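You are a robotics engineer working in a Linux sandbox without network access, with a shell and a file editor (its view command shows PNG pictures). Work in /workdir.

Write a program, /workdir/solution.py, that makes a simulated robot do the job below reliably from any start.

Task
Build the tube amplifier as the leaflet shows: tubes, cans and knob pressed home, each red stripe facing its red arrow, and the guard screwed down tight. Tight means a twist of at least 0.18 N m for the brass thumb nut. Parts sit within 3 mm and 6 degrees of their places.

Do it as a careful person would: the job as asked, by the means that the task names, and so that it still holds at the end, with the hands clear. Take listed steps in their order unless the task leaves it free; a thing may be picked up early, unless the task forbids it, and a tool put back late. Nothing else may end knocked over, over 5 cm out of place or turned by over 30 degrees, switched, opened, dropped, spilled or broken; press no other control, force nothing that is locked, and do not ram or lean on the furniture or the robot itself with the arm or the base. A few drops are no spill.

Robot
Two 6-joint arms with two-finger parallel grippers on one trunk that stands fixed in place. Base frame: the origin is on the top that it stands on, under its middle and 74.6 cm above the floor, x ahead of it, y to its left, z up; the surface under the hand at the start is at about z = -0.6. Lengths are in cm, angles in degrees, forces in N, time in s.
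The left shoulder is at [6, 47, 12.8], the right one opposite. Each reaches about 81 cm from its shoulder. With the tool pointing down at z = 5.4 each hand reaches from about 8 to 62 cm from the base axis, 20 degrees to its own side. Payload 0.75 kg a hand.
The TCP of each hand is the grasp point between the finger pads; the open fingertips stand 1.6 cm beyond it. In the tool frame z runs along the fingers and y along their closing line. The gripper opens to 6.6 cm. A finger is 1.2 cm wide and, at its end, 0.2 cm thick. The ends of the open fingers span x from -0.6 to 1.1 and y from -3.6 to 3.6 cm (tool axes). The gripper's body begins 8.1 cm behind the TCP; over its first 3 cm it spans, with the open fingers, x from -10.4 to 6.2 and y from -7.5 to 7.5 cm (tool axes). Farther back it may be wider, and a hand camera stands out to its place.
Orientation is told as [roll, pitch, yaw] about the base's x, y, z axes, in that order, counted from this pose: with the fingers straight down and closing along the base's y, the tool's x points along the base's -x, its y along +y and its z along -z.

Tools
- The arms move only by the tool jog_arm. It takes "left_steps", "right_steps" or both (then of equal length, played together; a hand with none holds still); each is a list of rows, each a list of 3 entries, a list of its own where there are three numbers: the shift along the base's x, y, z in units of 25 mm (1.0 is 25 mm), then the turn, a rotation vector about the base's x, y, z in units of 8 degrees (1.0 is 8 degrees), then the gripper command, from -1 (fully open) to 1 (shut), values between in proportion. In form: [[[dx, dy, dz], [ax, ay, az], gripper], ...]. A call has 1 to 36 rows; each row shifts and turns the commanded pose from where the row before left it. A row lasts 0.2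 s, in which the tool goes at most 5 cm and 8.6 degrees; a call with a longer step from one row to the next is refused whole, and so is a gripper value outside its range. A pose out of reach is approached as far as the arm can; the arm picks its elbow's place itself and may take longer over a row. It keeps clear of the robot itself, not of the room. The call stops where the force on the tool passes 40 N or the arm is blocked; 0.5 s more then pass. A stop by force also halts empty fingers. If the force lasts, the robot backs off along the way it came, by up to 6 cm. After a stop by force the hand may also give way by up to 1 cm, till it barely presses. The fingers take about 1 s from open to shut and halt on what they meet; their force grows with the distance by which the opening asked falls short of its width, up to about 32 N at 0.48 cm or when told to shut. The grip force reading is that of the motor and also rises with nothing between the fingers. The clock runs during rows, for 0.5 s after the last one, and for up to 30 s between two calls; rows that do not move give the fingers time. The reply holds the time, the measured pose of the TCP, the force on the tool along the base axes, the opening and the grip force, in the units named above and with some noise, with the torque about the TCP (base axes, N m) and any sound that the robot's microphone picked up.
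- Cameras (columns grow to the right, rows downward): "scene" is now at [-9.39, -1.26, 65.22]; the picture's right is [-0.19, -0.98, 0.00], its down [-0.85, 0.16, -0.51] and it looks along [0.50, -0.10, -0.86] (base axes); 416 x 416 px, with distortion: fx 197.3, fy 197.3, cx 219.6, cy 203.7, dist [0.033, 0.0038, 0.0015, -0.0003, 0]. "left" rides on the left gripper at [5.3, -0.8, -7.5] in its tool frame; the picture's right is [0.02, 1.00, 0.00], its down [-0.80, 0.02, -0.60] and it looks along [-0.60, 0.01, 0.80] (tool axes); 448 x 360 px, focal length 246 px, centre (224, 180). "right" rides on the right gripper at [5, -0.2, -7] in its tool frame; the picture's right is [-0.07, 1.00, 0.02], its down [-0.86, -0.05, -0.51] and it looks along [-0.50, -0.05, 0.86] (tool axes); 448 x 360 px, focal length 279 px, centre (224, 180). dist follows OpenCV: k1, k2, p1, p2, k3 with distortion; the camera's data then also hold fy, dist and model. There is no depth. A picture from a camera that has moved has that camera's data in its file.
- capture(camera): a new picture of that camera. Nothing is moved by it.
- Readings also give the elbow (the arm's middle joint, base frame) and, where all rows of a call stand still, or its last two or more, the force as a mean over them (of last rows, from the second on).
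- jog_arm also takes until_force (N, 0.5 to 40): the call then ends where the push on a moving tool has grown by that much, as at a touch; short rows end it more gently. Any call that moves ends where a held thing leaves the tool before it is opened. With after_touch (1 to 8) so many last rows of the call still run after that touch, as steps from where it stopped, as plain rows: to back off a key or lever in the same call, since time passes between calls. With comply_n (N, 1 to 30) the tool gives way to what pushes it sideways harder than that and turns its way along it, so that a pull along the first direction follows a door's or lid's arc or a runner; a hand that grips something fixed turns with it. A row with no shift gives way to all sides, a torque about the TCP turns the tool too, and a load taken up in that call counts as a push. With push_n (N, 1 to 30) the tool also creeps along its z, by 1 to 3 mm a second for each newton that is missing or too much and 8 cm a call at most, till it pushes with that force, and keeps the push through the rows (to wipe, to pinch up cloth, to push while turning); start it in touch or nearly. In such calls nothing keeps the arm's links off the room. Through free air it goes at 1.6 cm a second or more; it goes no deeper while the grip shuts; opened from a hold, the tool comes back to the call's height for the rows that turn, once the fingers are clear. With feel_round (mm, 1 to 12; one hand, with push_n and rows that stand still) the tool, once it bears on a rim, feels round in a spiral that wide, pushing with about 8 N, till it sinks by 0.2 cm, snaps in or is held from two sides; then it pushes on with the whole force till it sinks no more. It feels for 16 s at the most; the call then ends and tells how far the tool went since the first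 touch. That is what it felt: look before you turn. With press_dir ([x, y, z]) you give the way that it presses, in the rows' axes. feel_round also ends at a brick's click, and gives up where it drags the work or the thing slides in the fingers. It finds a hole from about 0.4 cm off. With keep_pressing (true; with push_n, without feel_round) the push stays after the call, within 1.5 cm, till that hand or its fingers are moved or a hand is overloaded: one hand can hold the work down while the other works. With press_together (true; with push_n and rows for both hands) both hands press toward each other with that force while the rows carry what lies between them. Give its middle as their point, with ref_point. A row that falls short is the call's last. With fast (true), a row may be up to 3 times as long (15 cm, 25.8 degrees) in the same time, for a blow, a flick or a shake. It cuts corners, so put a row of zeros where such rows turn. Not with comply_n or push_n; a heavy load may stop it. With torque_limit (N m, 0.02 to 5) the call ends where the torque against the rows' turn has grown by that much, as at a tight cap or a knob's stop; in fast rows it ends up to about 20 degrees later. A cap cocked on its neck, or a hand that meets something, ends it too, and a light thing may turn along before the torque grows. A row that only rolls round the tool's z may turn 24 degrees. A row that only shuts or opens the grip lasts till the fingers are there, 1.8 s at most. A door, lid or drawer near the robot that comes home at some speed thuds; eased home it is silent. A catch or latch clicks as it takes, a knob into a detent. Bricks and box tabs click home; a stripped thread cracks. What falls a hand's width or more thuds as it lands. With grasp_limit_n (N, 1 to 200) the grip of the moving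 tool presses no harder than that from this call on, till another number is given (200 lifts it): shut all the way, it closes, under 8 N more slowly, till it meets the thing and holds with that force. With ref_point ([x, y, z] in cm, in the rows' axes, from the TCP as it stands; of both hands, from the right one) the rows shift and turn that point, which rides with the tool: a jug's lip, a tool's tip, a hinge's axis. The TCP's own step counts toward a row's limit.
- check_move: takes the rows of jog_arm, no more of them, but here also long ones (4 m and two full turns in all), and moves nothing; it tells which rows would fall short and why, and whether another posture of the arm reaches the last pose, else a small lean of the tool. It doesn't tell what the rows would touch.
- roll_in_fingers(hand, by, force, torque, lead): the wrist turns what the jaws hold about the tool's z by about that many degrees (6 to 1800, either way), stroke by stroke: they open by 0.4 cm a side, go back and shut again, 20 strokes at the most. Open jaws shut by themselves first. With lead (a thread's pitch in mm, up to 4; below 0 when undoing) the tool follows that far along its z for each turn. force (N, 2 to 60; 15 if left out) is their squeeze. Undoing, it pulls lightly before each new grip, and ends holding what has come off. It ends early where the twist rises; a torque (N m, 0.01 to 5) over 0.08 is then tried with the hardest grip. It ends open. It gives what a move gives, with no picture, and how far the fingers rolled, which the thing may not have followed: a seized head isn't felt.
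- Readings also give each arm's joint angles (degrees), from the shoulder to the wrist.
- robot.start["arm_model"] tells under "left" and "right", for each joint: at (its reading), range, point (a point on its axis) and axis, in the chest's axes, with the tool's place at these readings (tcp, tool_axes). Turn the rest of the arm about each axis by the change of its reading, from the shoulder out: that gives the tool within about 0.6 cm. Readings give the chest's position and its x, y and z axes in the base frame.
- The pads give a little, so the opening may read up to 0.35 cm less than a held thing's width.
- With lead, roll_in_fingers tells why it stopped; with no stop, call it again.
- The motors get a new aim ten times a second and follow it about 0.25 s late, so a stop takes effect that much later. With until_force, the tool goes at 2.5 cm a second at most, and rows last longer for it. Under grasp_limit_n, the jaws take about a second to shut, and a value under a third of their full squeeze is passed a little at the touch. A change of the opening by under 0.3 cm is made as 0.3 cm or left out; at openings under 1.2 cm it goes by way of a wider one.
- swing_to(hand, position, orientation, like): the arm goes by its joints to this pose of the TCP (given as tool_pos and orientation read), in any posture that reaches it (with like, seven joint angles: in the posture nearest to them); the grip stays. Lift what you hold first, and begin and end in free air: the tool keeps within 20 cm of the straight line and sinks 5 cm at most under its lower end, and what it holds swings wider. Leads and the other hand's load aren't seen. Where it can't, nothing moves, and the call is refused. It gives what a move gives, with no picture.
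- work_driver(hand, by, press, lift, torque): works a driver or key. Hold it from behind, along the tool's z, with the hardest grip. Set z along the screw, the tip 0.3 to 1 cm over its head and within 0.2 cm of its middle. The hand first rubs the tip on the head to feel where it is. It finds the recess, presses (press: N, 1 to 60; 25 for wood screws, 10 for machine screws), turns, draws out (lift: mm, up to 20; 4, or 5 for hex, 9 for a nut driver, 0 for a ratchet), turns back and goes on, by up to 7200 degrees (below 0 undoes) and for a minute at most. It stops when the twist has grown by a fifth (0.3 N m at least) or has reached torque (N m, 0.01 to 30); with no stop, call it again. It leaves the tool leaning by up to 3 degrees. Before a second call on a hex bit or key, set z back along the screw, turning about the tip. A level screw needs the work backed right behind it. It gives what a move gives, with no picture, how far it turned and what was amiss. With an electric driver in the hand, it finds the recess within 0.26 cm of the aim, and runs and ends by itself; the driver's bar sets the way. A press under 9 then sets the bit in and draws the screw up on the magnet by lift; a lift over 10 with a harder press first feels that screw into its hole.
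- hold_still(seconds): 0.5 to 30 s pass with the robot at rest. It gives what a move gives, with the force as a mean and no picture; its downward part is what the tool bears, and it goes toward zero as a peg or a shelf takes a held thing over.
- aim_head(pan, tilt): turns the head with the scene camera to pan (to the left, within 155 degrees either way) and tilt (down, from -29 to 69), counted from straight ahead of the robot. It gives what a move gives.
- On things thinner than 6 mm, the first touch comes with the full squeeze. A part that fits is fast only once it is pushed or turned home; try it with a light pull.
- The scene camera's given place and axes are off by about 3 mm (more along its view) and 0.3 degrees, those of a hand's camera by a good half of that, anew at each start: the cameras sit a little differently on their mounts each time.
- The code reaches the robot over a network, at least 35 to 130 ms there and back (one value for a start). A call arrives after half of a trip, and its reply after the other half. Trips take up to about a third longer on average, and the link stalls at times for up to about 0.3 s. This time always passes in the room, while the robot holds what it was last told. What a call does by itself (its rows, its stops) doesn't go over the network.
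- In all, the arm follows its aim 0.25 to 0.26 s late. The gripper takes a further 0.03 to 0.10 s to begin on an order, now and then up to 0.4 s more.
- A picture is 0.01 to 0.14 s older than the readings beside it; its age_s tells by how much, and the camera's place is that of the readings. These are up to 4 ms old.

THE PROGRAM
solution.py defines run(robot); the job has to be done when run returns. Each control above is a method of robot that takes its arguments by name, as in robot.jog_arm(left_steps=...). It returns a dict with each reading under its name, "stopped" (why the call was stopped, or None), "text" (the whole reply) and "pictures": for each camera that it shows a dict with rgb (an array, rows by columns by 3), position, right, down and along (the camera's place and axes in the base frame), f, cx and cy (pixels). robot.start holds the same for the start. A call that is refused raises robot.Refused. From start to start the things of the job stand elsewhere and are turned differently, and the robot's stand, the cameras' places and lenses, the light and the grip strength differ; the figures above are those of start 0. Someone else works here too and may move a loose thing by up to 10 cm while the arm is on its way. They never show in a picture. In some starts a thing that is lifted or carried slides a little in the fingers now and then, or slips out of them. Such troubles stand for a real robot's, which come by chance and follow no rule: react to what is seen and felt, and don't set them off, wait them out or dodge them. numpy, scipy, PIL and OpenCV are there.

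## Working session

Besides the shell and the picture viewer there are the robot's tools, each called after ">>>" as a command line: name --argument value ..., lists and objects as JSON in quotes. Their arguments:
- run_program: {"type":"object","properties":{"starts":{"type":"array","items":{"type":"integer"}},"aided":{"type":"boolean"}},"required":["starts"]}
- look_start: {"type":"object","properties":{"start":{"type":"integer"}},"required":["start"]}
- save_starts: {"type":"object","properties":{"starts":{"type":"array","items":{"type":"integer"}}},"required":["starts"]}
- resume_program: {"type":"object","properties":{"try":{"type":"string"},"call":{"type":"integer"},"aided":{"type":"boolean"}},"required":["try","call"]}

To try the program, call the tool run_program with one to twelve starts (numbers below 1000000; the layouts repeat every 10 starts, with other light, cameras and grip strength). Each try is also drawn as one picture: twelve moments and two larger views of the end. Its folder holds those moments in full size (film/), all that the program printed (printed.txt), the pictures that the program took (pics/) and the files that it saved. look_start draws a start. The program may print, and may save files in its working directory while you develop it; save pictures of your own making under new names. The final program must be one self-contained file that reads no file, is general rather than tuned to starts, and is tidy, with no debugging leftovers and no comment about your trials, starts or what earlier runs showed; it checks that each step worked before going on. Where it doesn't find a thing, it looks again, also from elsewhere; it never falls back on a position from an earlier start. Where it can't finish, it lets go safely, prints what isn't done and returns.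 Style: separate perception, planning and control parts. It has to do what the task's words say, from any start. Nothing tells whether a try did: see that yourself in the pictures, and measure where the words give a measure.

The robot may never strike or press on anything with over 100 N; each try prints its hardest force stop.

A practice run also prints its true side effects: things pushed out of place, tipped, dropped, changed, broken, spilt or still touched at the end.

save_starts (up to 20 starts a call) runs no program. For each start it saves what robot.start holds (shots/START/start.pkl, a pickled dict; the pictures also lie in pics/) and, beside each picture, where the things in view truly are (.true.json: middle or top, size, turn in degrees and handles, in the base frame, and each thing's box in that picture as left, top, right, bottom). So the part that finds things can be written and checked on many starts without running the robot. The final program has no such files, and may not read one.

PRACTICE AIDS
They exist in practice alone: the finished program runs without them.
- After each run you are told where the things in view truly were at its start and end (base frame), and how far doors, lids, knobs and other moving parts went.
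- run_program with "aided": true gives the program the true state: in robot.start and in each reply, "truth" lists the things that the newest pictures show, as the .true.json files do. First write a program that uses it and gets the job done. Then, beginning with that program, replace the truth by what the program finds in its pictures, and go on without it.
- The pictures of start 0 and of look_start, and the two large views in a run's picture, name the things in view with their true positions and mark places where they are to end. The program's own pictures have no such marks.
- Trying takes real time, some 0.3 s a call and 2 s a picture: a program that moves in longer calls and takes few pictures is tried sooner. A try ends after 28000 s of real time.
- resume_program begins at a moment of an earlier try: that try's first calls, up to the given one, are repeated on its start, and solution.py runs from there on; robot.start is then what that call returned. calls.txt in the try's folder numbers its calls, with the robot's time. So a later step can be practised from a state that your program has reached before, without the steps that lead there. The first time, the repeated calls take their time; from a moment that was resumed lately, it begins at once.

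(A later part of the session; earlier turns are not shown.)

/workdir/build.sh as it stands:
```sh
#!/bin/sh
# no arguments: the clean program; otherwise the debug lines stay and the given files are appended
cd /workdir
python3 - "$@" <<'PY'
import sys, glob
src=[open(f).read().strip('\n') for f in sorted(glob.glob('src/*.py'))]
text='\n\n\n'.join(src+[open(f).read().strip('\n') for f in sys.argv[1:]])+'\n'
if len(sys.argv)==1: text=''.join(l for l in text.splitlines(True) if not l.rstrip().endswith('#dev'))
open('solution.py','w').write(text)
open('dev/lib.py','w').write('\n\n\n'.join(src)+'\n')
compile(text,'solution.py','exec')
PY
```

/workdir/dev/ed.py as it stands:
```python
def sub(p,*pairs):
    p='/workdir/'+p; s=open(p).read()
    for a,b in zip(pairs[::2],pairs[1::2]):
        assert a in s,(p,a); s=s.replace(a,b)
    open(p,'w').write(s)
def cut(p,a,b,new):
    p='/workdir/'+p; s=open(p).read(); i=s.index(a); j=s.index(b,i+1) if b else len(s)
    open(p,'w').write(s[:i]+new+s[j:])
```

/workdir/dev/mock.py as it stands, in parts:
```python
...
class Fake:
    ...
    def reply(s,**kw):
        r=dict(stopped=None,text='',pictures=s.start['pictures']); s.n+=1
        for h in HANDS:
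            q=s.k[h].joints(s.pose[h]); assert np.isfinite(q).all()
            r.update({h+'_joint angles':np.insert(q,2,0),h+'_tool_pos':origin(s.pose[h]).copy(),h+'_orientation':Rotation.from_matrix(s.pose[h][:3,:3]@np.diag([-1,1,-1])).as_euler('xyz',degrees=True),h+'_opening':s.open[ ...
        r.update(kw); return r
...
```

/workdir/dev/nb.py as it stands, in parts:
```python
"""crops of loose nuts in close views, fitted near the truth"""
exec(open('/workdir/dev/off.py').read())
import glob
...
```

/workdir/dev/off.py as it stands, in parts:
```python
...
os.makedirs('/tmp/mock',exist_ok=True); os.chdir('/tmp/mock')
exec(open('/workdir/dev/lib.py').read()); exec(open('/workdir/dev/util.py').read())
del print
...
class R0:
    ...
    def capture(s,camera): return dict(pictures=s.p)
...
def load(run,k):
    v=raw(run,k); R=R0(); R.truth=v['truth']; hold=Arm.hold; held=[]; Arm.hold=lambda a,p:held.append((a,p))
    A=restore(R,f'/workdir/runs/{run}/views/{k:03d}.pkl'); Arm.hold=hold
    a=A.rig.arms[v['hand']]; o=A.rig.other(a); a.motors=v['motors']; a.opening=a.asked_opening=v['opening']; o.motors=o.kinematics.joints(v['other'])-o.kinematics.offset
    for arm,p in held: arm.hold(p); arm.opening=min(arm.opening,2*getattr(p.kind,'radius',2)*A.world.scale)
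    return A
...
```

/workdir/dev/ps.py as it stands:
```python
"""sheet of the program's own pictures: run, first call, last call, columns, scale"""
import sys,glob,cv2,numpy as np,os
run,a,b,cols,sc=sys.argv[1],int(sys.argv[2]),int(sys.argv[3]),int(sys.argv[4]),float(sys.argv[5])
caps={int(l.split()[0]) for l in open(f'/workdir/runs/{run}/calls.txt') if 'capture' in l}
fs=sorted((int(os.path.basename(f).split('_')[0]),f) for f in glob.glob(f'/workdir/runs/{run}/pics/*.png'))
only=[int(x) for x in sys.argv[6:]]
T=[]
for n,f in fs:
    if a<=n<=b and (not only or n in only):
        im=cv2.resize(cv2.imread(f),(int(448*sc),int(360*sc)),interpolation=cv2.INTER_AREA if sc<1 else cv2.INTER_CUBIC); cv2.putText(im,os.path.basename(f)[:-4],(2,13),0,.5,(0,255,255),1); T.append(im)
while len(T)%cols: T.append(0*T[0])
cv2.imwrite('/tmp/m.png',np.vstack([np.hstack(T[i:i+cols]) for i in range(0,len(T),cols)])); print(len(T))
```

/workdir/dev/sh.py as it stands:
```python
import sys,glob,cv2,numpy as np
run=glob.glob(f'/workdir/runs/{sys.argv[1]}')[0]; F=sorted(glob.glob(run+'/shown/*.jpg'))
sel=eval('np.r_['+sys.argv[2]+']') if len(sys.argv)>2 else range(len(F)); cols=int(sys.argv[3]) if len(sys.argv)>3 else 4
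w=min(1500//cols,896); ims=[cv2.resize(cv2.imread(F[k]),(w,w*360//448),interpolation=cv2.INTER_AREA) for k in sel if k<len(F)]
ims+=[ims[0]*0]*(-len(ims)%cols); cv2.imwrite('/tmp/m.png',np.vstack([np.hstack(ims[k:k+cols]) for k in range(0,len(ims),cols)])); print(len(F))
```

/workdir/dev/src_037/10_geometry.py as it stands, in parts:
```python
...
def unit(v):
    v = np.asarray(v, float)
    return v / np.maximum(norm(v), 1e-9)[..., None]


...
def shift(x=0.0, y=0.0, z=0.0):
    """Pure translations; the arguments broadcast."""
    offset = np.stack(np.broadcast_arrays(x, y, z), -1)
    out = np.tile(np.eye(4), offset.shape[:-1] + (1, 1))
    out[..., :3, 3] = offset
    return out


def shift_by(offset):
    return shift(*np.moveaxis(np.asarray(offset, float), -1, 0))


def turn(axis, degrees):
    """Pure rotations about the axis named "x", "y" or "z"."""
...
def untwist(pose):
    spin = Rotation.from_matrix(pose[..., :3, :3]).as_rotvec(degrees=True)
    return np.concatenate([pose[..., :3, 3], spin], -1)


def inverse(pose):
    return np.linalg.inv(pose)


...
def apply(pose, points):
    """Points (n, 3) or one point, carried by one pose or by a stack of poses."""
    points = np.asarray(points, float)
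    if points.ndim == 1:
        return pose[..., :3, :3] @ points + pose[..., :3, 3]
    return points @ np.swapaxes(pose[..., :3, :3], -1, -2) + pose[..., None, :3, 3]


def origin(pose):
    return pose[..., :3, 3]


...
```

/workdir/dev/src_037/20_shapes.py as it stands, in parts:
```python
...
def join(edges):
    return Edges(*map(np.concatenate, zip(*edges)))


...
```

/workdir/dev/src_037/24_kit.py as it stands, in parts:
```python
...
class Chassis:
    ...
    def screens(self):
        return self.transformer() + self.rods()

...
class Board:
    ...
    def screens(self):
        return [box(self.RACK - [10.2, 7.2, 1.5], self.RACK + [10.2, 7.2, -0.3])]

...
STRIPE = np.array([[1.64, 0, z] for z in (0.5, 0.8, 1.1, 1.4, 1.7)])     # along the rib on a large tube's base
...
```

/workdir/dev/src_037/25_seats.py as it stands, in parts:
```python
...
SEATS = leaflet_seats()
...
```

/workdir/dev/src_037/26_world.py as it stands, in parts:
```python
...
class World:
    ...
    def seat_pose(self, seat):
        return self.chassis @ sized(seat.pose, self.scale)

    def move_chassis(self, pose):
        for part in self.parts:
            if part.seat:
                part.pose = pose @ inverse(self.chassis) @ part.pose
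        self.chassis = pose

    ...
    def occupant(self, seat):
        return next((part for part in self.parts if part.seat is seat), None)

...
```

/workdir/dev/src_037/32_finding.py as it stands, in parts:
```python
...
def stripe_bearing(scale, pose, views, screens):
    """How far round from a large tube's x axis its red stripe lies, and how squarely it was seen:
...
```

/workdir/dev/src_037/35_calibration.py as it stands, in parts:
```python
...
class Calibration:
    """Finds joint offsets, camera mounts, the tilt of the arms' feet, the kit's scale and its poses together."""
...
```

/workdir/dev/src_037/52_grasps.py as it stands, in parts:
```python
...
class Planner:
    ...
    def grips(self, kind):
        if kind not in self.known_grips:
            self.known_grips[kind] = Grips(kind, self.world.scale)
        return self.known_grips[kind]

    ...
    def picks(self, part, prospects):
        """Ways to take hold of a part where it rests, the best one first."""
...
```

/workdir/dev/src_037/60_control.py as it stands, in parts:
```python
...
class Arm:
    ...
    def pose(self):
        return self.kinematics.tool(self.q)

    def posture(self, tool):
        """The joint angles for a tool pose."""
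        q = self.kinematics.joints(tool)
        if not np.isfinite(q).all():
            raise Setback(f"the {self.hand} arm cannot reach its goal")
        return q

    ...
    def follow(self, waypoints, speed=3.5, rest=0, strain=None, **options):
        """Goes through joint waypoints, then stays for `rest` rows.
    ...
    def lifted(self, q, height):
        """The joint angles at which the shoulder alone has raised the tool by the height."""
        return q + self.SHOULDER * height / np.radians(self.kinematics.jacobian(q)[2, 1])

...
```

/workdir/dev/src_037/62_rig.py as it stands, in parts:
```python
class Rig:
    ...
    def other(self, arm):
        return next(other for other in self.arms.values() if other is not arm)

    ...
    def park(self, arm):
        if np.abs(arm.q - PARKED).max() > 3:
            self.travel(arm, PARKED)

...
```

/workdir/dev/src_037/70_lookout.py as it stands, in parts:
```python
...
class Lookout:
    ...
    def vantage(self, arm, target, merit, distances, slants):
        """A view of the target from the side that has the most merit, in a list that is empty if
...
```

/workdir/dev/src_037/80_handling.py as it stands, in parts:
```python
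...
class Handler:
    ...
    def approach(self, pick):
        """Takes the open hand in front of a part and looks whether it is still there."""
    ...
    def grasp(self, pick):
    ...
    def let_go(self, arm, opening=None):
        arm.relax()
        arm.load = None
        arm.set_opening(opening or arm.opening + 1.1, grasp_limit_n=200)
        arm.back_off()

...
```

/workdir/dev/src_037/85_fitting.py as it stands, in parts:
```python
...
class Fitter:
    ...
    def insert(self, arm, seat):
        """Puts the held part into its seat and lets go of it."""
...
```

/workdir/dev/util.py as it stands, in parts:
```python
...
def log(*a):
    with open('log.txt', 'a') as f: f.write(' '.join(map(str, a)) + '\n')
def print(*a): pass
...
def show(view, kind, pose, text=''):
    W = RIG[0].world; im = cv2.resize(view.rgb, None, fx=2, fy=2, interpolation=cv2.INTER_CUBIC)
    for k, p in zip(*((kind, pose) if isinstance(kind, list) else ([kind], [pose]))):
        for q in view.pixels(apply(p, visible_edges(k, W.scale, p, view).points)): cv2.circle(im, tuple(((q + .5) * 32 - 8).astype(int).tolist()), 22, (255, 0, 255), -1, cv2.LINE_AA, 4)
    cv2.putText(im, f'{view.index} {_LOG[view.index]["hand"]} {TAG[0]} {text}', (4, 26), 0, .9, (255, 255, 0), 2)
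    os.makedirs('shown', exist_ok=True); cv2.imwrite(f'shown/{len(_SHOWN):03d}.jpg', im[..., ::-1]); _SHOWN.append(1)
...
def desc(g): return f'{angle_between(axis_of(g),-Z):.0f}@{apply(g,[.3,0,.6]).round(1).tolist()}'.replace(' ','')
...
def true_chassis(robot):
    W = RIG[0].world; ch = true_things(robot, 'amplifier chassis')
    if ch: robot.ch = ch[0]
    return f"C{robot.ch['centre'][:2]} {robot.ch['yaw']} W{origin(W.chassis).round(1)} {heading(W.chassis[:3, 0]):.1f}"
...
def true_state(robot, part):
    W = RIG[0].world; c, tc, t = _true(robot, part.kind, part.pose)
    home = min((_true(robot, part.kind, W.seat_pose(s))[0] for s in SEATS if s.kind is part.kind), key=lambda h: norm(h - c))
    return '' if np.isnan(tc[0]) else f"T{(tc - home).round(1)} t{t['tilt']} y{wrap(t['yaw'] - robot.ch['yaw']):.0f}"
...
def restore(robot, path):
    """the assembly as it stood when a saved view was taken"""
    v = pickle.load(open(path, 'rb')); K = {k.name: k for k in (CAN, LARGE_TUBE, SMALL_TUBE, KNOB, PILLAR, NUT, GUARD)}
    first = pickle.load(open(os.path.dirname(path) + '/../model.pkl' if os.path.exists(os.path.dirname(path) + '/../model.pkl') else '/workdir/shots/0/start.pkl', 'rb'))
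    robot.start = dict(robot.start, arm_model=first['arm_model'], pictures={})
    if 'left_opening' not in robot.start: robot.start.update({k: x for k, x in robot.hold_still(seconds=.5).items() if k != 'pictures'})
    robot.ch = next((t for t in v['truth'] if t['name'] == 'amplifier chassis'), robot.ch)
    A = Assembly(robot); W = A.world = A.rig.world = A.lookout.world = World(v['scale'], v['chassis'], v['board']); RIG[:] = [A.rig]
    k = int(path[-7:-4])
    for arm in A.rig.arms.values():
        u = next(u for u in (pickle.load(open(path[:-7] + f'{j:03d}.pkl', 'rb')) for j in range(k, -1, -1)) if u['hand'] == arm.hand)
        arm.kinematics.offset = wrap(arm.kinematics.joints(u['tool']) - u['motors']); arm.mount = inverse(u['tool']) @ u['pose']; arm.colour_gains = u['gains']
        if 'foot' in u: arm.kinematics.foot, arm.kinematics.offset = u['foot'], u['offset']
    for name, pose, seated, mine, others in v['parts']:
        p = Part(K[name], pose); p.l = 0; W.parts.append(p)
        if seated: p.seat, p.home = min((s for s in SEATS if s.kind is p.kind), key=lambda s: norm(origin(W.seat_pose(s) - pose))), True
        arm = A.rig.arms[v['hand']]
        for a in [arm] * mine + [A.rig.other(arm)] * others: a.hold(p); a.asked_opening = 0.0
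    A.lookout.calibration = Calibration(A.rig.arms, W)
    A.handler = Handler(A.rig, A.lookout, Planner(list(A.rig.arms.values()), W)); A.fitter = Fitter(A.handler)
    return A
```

View /tmp/m.png

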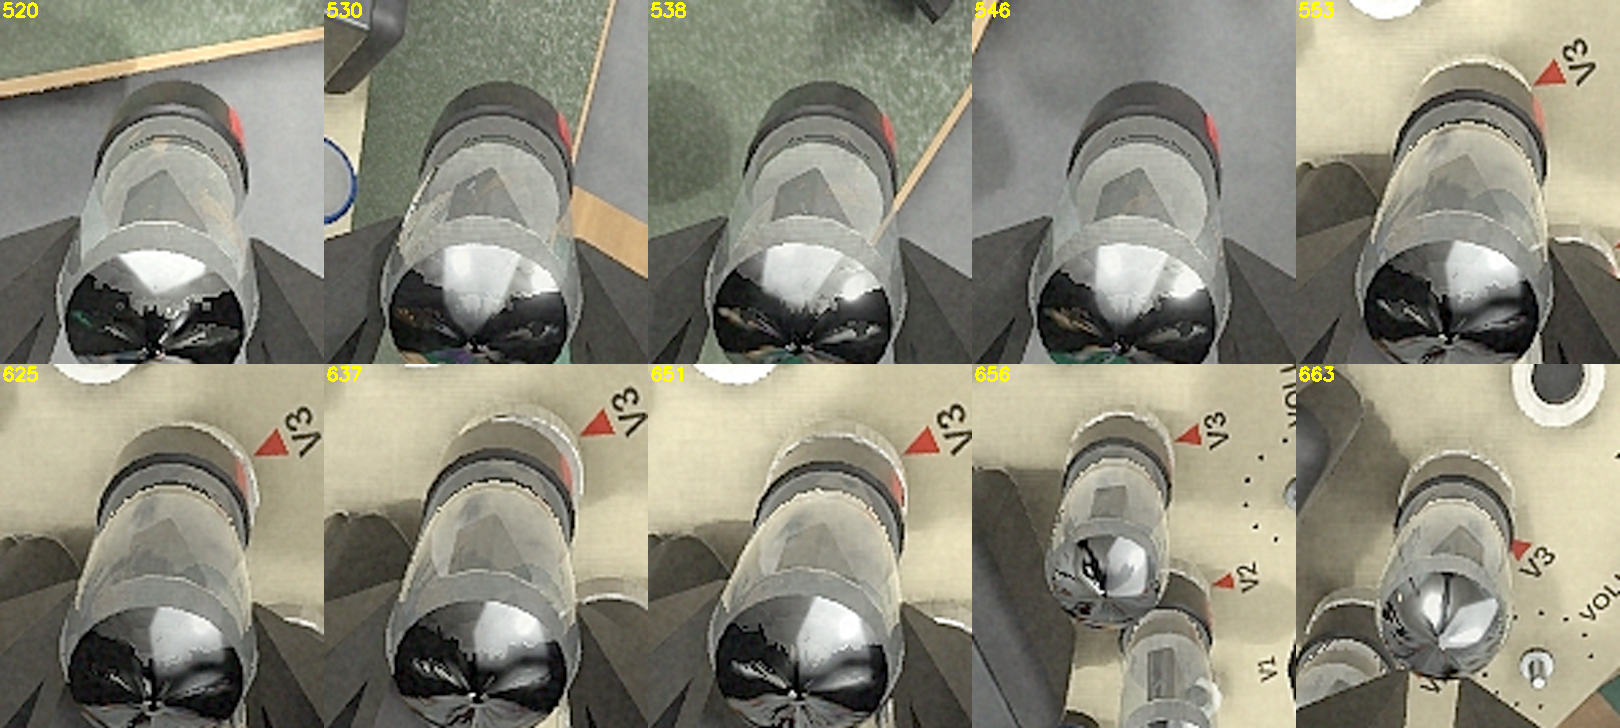

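```bash
cd /workdir && grep -n "^==" runs/033_start80/log.txt | head -5; grep -n "^==" runs/033_start88/log.txt | head -5; python3 - <<'E'
import pickle,glob
for run in ('033_start80','033_start88'):
  last=None
  for f in sorted(glob.glob(f'/workdir/runs/{run}/views/*.pkl'))[40:150]:
    v=pickle.load(open(f,'rb'))
    if v['tag']!=last: print(run,f[-7:-4],v['call'],v['clock'],v['hand'],v['tag'])
    last=v['tag']
E
```

```text
3:== can C1 110 182.6 0
39:== can C2 227 400.4 15
75:== large tube V2 337 576.1 30
118:== large tube V3 449 784.4 47
161:== small tube V1 562 987.8 64
3:== can C1 98 161.4 0
33:== can C2 204 363.8 12
67:== large tube V2 306 553.3 26
113:== large tube V3 432 768.6 43
162:== small tube V1 562 1010.6 63
033_start80 040 153 288.1 left can C1
033_start80 050 230 403.7 right can C2
033_start80 067 340 578.8 right large tube V2
033_start80 085 452 788.5 right large tube V3
033_start80 103 565 990.9 right small tube V1
033_start80 113 644 1130.2 right small tube V4
033_start80 123 723 1262.4 right knob
033_start80 129 786 1364.9 right pillar by V1
033_start80 140 857 1486.8 right pillar by V4
033_start88 040 177 322.9 right can C1
033_start88 043 209 373.1 left can C2
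033_start88 058 309 556.6 left large tube V2
033_start88 076 437 777.4 left large tube V3
033_start88 097 565 1013.1 left small tube V1
033_start88 115 744 1328.3 left small tube V4
033_start88 128 830 1488.5 left knob
033_start88 134 911 1609.8 left pillar by V1
033_start88 145 987 1753.2 left pillar by V4
```

```bash
cd /workdir && python3 - <<'E'
import sys; sys.path.insert(0,'/workdir/dev')
from ed import *
sub('dev/util.py','''    A.lookout.calibration = Calibration(A.rig.arms, W)
''','''    A.lookout.calibration = Calibration(A.rig.arms, W)
    A.lookout.calibration.add_place = lambda shape, pose: W.move_chassis(shift(z=W.chassis[2, 3] - pose[2, 3]) @ pose)
''')
E
cat > dev/e22.py <<'E'
@guarded
def run(robot):
    A = restore(robot, '/workdir/runs/033_start88/views/097.pkl'); W = A.world; L = A.lookout; rig = A.rig; P = A.fitter.planner
    def read(part, arms):
        part.pose = W.seat_pose(part.seat); spot = apply(part.pose, W.scale * STRIPE.mean(0))
        for arm in arms:
            rig.park(rig.other(arm))
            views = L.vantage(arm, spot, lambda ways: 6 * np.minimum(ways @ part.pose[:3, 0], .6) - 3 * np.abs(ways @ part.pose[:3, 1]), (16, 20, 25), (10, 20, 30, 45))
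            for v in views:
                show(v, part.kind, part.pose, 'stripe')
                log('READ', part.seat.name, arm.hand, unit(v.eye - spot) @ part.pose[:3, :3], np.round(stripe_bearing(W.scale, part.pose, views, W.screens(part)), 2), true_state(robot, part))
    def take(part):
        none = np.where(np.isfinite(P.grips(part.kind).seating), P.grips(part.kind).seating, np.inf)
        pick = next(filter(A.handler.is_admitted, P.picks(part, {arm: none for arm in P.arms})))
        log('pick', pick.arm.hand, desc(pick.grip), pick.cost, pick.opening)
        A.handler.approach(pick); A.handler.grasp(pick); return pick.arm
    tubes = [W.occupant(s) for s in SEATS[2:4]]
    for part in tubes: read(part, list(rig.arms.values()))
    for sign in (1, -1):
        arm = take(part); start = arm.pose; foot = shift_by(origin(part.pose))
        log('held', true_state(robot, part))
        for a in range(2, 11, 2):
            arm.follow([arm.posture(foot @ turn('z', sign * a) @ inverse(foot) @ start)], .5, 3, np.zeros(6))
            log('turn', a, untwist(arm.pose @ inverse(start))[5].round(1), arm.torque, true_state(robot, part), true_chassis(robot))
        A.handler.let_go(arm); log('free', true_state(robot, part))
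        read(part, [arm])
    arm = take(part); q = arm.q; z = origin(arm.pose)[2]
    for h in np.arange(.4, 4.1, .4):
        arm.follow([arm.lifted(q, h)], .3, 3, np.zeros(6))
        log('pull', round(h, 1), round(origin(arm.pose)[2] - z, 2), arm.reply[arm.hand + '_force'], true_state(robot, part), true_chassis(robot), robot.ch['tilt'])
        if origin(arm.pose)[2] - z > 1.2: break
E
./build.sh dev/util.py dev/e22.py
```

```text
(no output)
```

>>> resume_program --try "033_start88" --call 562 --aided true

```text
start 88: the program ran to its end; ended at 1159 s after 79 calls; force stops 2, the hardest at 40 N; side effects: wj amp big0 is still touched; picture: runs/038_start88/film.png
truly, at the start (base frame, cm): amplifier chassis middle [42.5, 6.3, 8.8], turned 104.0 degrees; guard pillar middle [48.2, -17.3, 5.6], turned -92.0 degrees; guard pillar middle [46.4, -23.6, 5.6], turned 92.0 degrees; tube guard middle [28.3, -23.7, 2.2], turned 93.0 degrees; large vacuum tube middle [40.4, 28.4, 2.1], turned 159.0 degrees; large vacuum tube middle [42.6, 36.8, 2.1], turned 171.0 degrees; small vacuum tube middle [23.8, 16.1, 1.6], turned -112.0 degrees; small vacuum tube middle [19.1, 20.6, 1.1], turned -32.0 degrees; capacitor can middle [34.7, 22.7, 3.8], turned -25.0 degrees; capacitor can middle [17.2, 34.5, 0.8], turned -110.0 degrees; brass thumb nut middle [39.9, -18.0, 1.3], turned 167.0 degrees; brass thumb nut middle [33.2, -33.5, 1.3], turned 33.0 degrees; volume knob middle [15.4, 25.6, 0.5], turned -108.0 degrees; duster middle [34.3, -53.7, 1.1], its own corners [[28.4, -51.9, 0.8], [29.4, -60.0, -0.3], [42.0, -46.8, -0.3], [36.4, -39.8, -0.2]], 32% lying open; amplifier project board middle [37.7, 2.5, 1.1], turned -87.0 degrees;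 amplifier leaflet middle [66.6, 17.4, 12.7], turned -89.0 degrees
truly, at the end (base frame, cm): amplifier chassis middle [42.5, 6.3, 8.8], turned 104.0 degrees; guard pillar middle [48.2, -17.3, 5.6], turned -92.0 degrees; guard pillar middle [46.4, -23.6, 5.6], turned 92.0 degrees; tube guard middle [28.2, -23.6, 2.2], turned 93.0 degrees; large vacuum tube middle [42.3, 9.1, 9.7], turned 104.0 degrees; large vacuum tube middle [43.6, 3.8, 9.7], turned 104.0 degrees; small vacuum tube middle [23.8, 16.1, 1.6], turned -112.0 degrees; small vacuum tube middle [19.0, 20.6, 1.1], turned -33.0 degrees; capacitor can middle [39.5, -2.9, 8.3], turned -27.0 degrees; capacitor can middle [35.6, 13.1, 8.3], turned -137.0 degrees; brass thumb nut middle [39.9, -18.0, 1.3], turned 167.0 degrees; brass thumb nut middle [33.2, -33.5, 1.3], turned 33.0 degrees; volume knob middle [15.4, 25.6, 0.5], turned -108.0 degrees; amplifier project board middle [37.6, 2.5, 1.1], turned -87.0 degrees; amplifier leaflet middle [66.6, 17.4, 12.7], turned -89.0 degrees; duster middle [34.3, -53.7, 1.1], its own corners [[28.4, -51.9, 0.8], [29.4, -60.0, -0.3], [42.0, -46.8, -0.3], [36.4, -39.8, -0.2]], 32% lying open
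```

```bash
cd /workdir; cut -c1-200 runs/038_start88/log.txt; python3 dev/sh.py 038_start88 0:8 4
```

```text
    stripe 0.43 [[1.3 0.9]]
READ large tube V2 left [0.47 0.23 0.85] [1.3  0.92] T[ 0.  0. -0.] t0 y0
    stripe 0.13 []
READ large tube V2 right [ 0.08 -0.33  0.94] [0. 0.] T[ 0.  0. -0.] t0 y0
    stripe 0.48 [[-0.5  0.9]]
READ large tube V3 left [0.62 0.32 0.72] [-0.46  0.9 ] T[-0.   0.1 -0. ] t0 y0
    stripe 0.15 []
READ large tube V3 right [ 0.14 -0.47  0.87] [0. 0.] T[-0.   0.1 -0. ] t0 y0
pick left 0@[0.0,0.0,5.8] 0.16043827924074008 4.997326175068649
  take: off [-0.2  -0.   -0.06  0.12 -0.29 -0.23] 0.27
  at [-0.09  0.1   0.15  0.05  0.35  0.25]
  shut 2.65 32.6
held T[-0.   0.1 -0. ] t0 y0
turn 2 0.2 [-0.01 -0.04 -0.44] T[-0.   0.1 -0. ] t0 y0 C[42.5, 6.3] 104.0 W[42.9  5.8  5.5] 103.4
turn 4 2.2 [ 0.06  0.33 -0.43] T[-0.   0.1 -0. ] t0 y0 C[42.5, 6.3] 104.0 W[42.9  5.8  5.5] 103.4
turn 6 3.7 [ 0.05 -0.11 -0.47] T[-0.   0.1 -0. ] t0 y0 C[42.5, 6.3] 104.0 W[42.9  5.8  5.5] 103.4
turn 8 6.4 [-0.23 -0.35 -0.35] T[-0.   0.1 -0. ] t0 y0 C[42.5, 6.3] 104.0 W[42.9  5.8  5.5] 103.4
turn 10 8.5 [-0.17 -0.4  -0.38] T[-0.   0.1 -0. ] t0 y0 C[42.5, 6.3] 104.0 W[42.9  5.8  5.5] 103.4
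free T[-0.   0.1 -0. ] t0 y0
    stripe 0.47 [[-0.4  0.9]]
READ large tube V3 left [0.63 0.31 0.71] [-0.43  0.91] T[-0.   0.1 -0. ] t0 y0
pick left 0@[0.0,0.0,5.8] 0.16043827924074008 4.997326175068649
  take: off [-0.17  0.   -0.06  0.22 -0.17 -0.4 ] 0.26
  at [-0.04  0.02 -0.    0.11 -0.28 -0.11]
  shut 2.65 33.0
held T[-0.   0.1 -0. ] t0 y0
turn 2 -0.2 [-0.25 -0.25  0.35] T[-0.   0.1 -0. ] t0 y0 C[42.5, 6.3] 104.0 W[42.9  5.8  5.5] 103.4
turn 4 -1.7 [0.4  0.14 0.56] T[-0.   0.1 -0. ] t0 y0 C[42.5, 6.3] 104.0 W[42.9  5.8  5.5] 103.4
turn 6 -4.0 [-0.19 -0.29  0.49] T[-0.   0.1 -0. ] t0 y0 C[42.5, 6.3] 104.0 W[42.9  5.8  5.5] 103.4
turn 8 -5.9 [0.09 0.38 0.5 ] T[-0.   0.1 -0. ] t0 y-1 C[42.5, 6.3] 104.0 W[42.9  5.8  5.5] 103.4
turn 10 -8.0 [-0.02 -0.23  0.41] T[-0.   0.1 -0. ] t0 y0 C[42.5, 6.3] 104.0 W[42.9  5.8  5.5] 103.4
free T[-0.   0.1 -0. ] t0 y0
    stripe 0.48 [[-0.3  0.9]]
READ large tube V3 left [0.63 0.33 0.7 ] [-0.26  0.9 ] T[-0.   0.1 -0. ] t0 y0
pick left 0@[0.0,0.0,5.8] 0.16043827924074008 4.997326175068649
  take: off [-0.17  0.03 -0.05  0.3  -0.2  -0.54] 0.17
  at [ 0.03 -0.02 -0.19  0.14 -0.22  0.03]
  shut 2.65 33.3
pull 0.4 -0.0 [2.6, -4.0, -4.4] T[-0.   0.1 -0. ] t0 y0 C[42.5, 6.3] 104.0 W[42.9  5.8  5.5] 103.4 0
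pull 0.8 -0.0 [8.4, -9.7, -4.0] T[-0.   0.1 -0. ] t0 y0 C[42.5, 6.3] 104.0 W[42.9  5.8  5.5] 103.4 0
pull 1.2 -0.0 [14.0, -15.5, -5.7] T[-0.   0.1 -0. ] t0 y0 C[42.5, 6.3] 104.0 W[42.9  5.8  5.5] 103.4 0
pull 1.6 -0.01 [12.3, -13.4, -8.0] T[-0.   0.1 -0. ] t0 y0 C[42.5, 6.3] 104.0 W[42.9  5.8  5.5] 103.4 0
pull 2.0 -0.01 [8.8, -10.7, -11.8] T[-0.   0.1 -0. ] t0 y0 C[42.5, 6.3] 104.0 W[42.9  5.8  5.5] 103.4 0
pull 2.4 -0.01 [6.6, -7.0, -15.2] T[-0.   0.1 -0. ] t0 y0 C[42.5, 6.3] 104.0 W[42.9  5.8  5.5] 103.4 0
pull 2.8 -0.02 [13.5, -14.7, -13.8] T[-0.   0.1 -0. ] t0 y0 C[42.5, 6.3] 104.0 W[42.9  5.8  5.5] 103.4 0
   # 77 jog_arm 1154.2 stopped in row 5 (left hand): the force on the tool passed its limit at 40 N (the readings are from after the stop); the commanded pose is now the measured one
pull 3.2 0.04 [-3.9, 4.2, 0.0] T[-0.   0.1 -0. ] t0 y0 C[42.5, 6.3] 104.0 W[42.9  5.8  5.5] 103.4 0
pull 3.6 -0.03 [16.5, -17.2, -8.3] T[-0.   0.1 -0. ] t0 y0 C[42.5, 6.3] 104.0 W[42.9  5.8  5.5] 103.4 0
   # 79 jog_arm 1159.2 stopped in row 3 (left hand): the force on the tool passed its limit at 40 N (the readings are from after the stop); the commanded pose is now the measured one
pull 4.0 0.03 [-3.2, 3.5, -0.3] T[-0.   0.1 -0. ] t0 y0 C[42.5, 6.3] 104.0 W[42.9  5.8  5.5] 103.4 0
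rss 183 cpu 4
9
```

```bash
cd /workdir && cat > dev/pc.py <<'E'
"""picture number -> call number"""
import sys,glob,os
run,a,b=sys.argv[1],int(sys.argv[2]),int(sys.argv[3])
caps=[(int(l.split()[0]),l.split()[1]) for l in open(f'/workdir/runs/{run}/calls.txt') if 'capture' in l]
fs=sorted((int(os.path.basename(f).split('_')[0]),os.path.basename(f)) for f in glob.glob(f'/workdir/runs/{run}/pics/*.png'))[3:]
print(len(caps),len(fs),' '.join(f'{n}{f.split("_")[1][0]}={c}' for (n,f),(c,t) in zip(fs,caps) if a<=n<=b))
E
python3 dev/pc.py 037_start108 505 690; python3 dev/ps.py 037_start100 330 640 8 0.45
cat > solution.py <<'E'
def run(robot):
    r = robot.capture(camera="scene")
    for t in r["truth"]:
        if t["name"] in ("large vacuum tube", "amplifier chassis"): print(t["name"], t["centre"], t["yaw"], t["tilt"])
E
```

```text
283 283 511r=464 512l=465 519r=472 520l=473 529r=481 530l=482 537r=489 538l=490 545r=497 546l=498 553l=504 623r=572 625l=574 637l=586 651l=599 656l=604 659l=607 663l=611 681l=629 684l=632 688l=635
48
```

View /tmp/m.png

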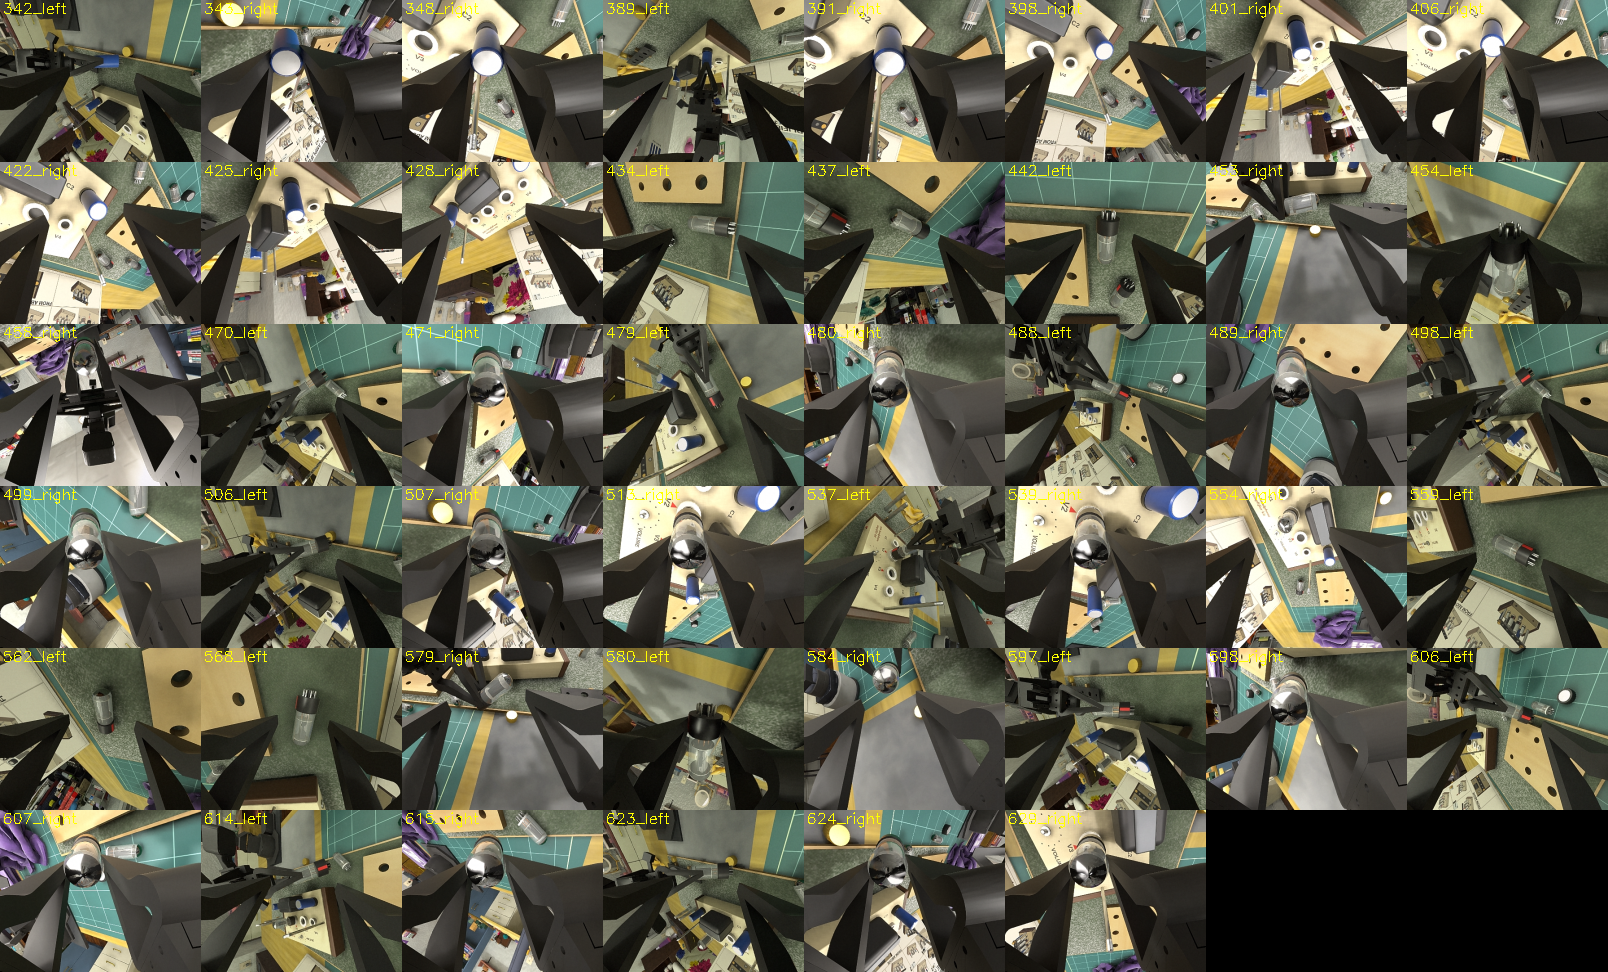

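>>> resume_program --try "037_start108" --call 574 --aided true

```text
start 108: the program ran to its end; ended at 1057 s after 1 calls; force stops 0; side effects: wj amp big0 is still touched; picture: runs/039_start108/film.png
truly, at the start (base frame, cm): amplifier chassis middle [42.5, 6.3, 8.8], turned 104.0 degrees; guard pillar middle [48.2, -17.3, 5.6], turned -92.0 degrees; guard pillar middle [46.4, -23.6, 5.6], turned 92.0 degrees; tube guard middle [28.3, -23.7, 2.2], turned 93.0 degrees; large vacuum tube middle [40.4, 28.4, 2.1], turned 159.0 degrees; large vacuum tube middle [42.6, 36.8, 2.1], turned 171.0 degrees; small vacuum tube middle [23.8, 16.1, 1.6], turned -112.0 degrees; small vacuum tube middle [19.1, 20.6, 1.1], turned -32.0 degrees; capacitor can middle [34.7, 22.7, 3.8], turned -25.0 degrees; capacitor can middle [17.2, 34.5, 0.8], turned -110.0 degrees; brass thumb nut middle [39.9, -18.0, 1.3], turned 167.0 degrees; brass thumb nut middle [33.2, -33.5, 1.3], turned 33.0 degrees; volume knob middle [15.4, 25.6, 0.5], turned -108.0 degrees; duster middle [34.3, -53.7, 1.1], its own corners [[28.4, -51.9, 0.8], [29.4, -60.0, -0.3], [42.0, -46.8, -0.3], [36.4, -39.8, -0.2]], 32% lying open; amplifier project board middle [37.7, 2.5, 1.1], turned -87.0 degrees; amplifier leaflet middle [66.6, 17.4, 12.7], turned -89.0 degrees
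truly, at the end (base frame, cm): amplifier chassis middle [42.5, 6.3, 8.8], turned 104.0 degrees; guard pillar middle [48.2, -17.3, 5.6], turned -92.0 degrees; guard pillar middle [46.4, -23.6, 5.6], turned 92.0 degrees; tube guard middle [28.2, -23.7, 2.2], turned 93.0 degrees; large vacuum tube middle [42.2, 9.4, 10.6], turned 103.0 degrees; large vacuum tube middle [43.6, 3.8, 9.7], turned 104.0 degrees; small vacuum tube middle [23.8, 16.1, 1.6], turned -112.0 degrees; small vacuum tube middle [19.0, 20.6, 1.1], turned -33.0 degrees; capacitor can middle [39.5, -2.8, 8.3], turned -6.0 degrees; capacitor can middle [35.5, 13.0, 8.4], turned -73.0 degrees; brass thumb nut middle [39.9, -18.0, 1.3], turned 167.0 degrees; brass thumb nut middle [33.2, -33.5, 1.3], turned 33.0 degrees; volume knob middle [15.4, 25.6, 0.5], turned -108.0 degrees; amplifier project board middle [37.7, 2.5, 1.1], turned -87.0 degrees; amplifier leaflet middle [66.6, 17.4, 12.7], turned -89.0 degrees
amplifier chassis [42.5, 6.3, 8.8] 104.0 0
large vacuum tube [42.2, 9.4, 10.6] 103.0 3
large vacuum tube [43.6, 3.8, 9.7] 104.0 0
```

```bash
cd /workdir; python3 dev/pc.py 037_start100 620 740;  python3 dev/ps.py 037_start100 623 715 4 0.9
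```

```text
238 238 623l=572 624r=573 629r=578 649l=598 651r=600 669r=617 674l=622 677l=625 682l=630 692r=639 693l=640 697r=644 709l=656 710r=657 715r=662
16
```

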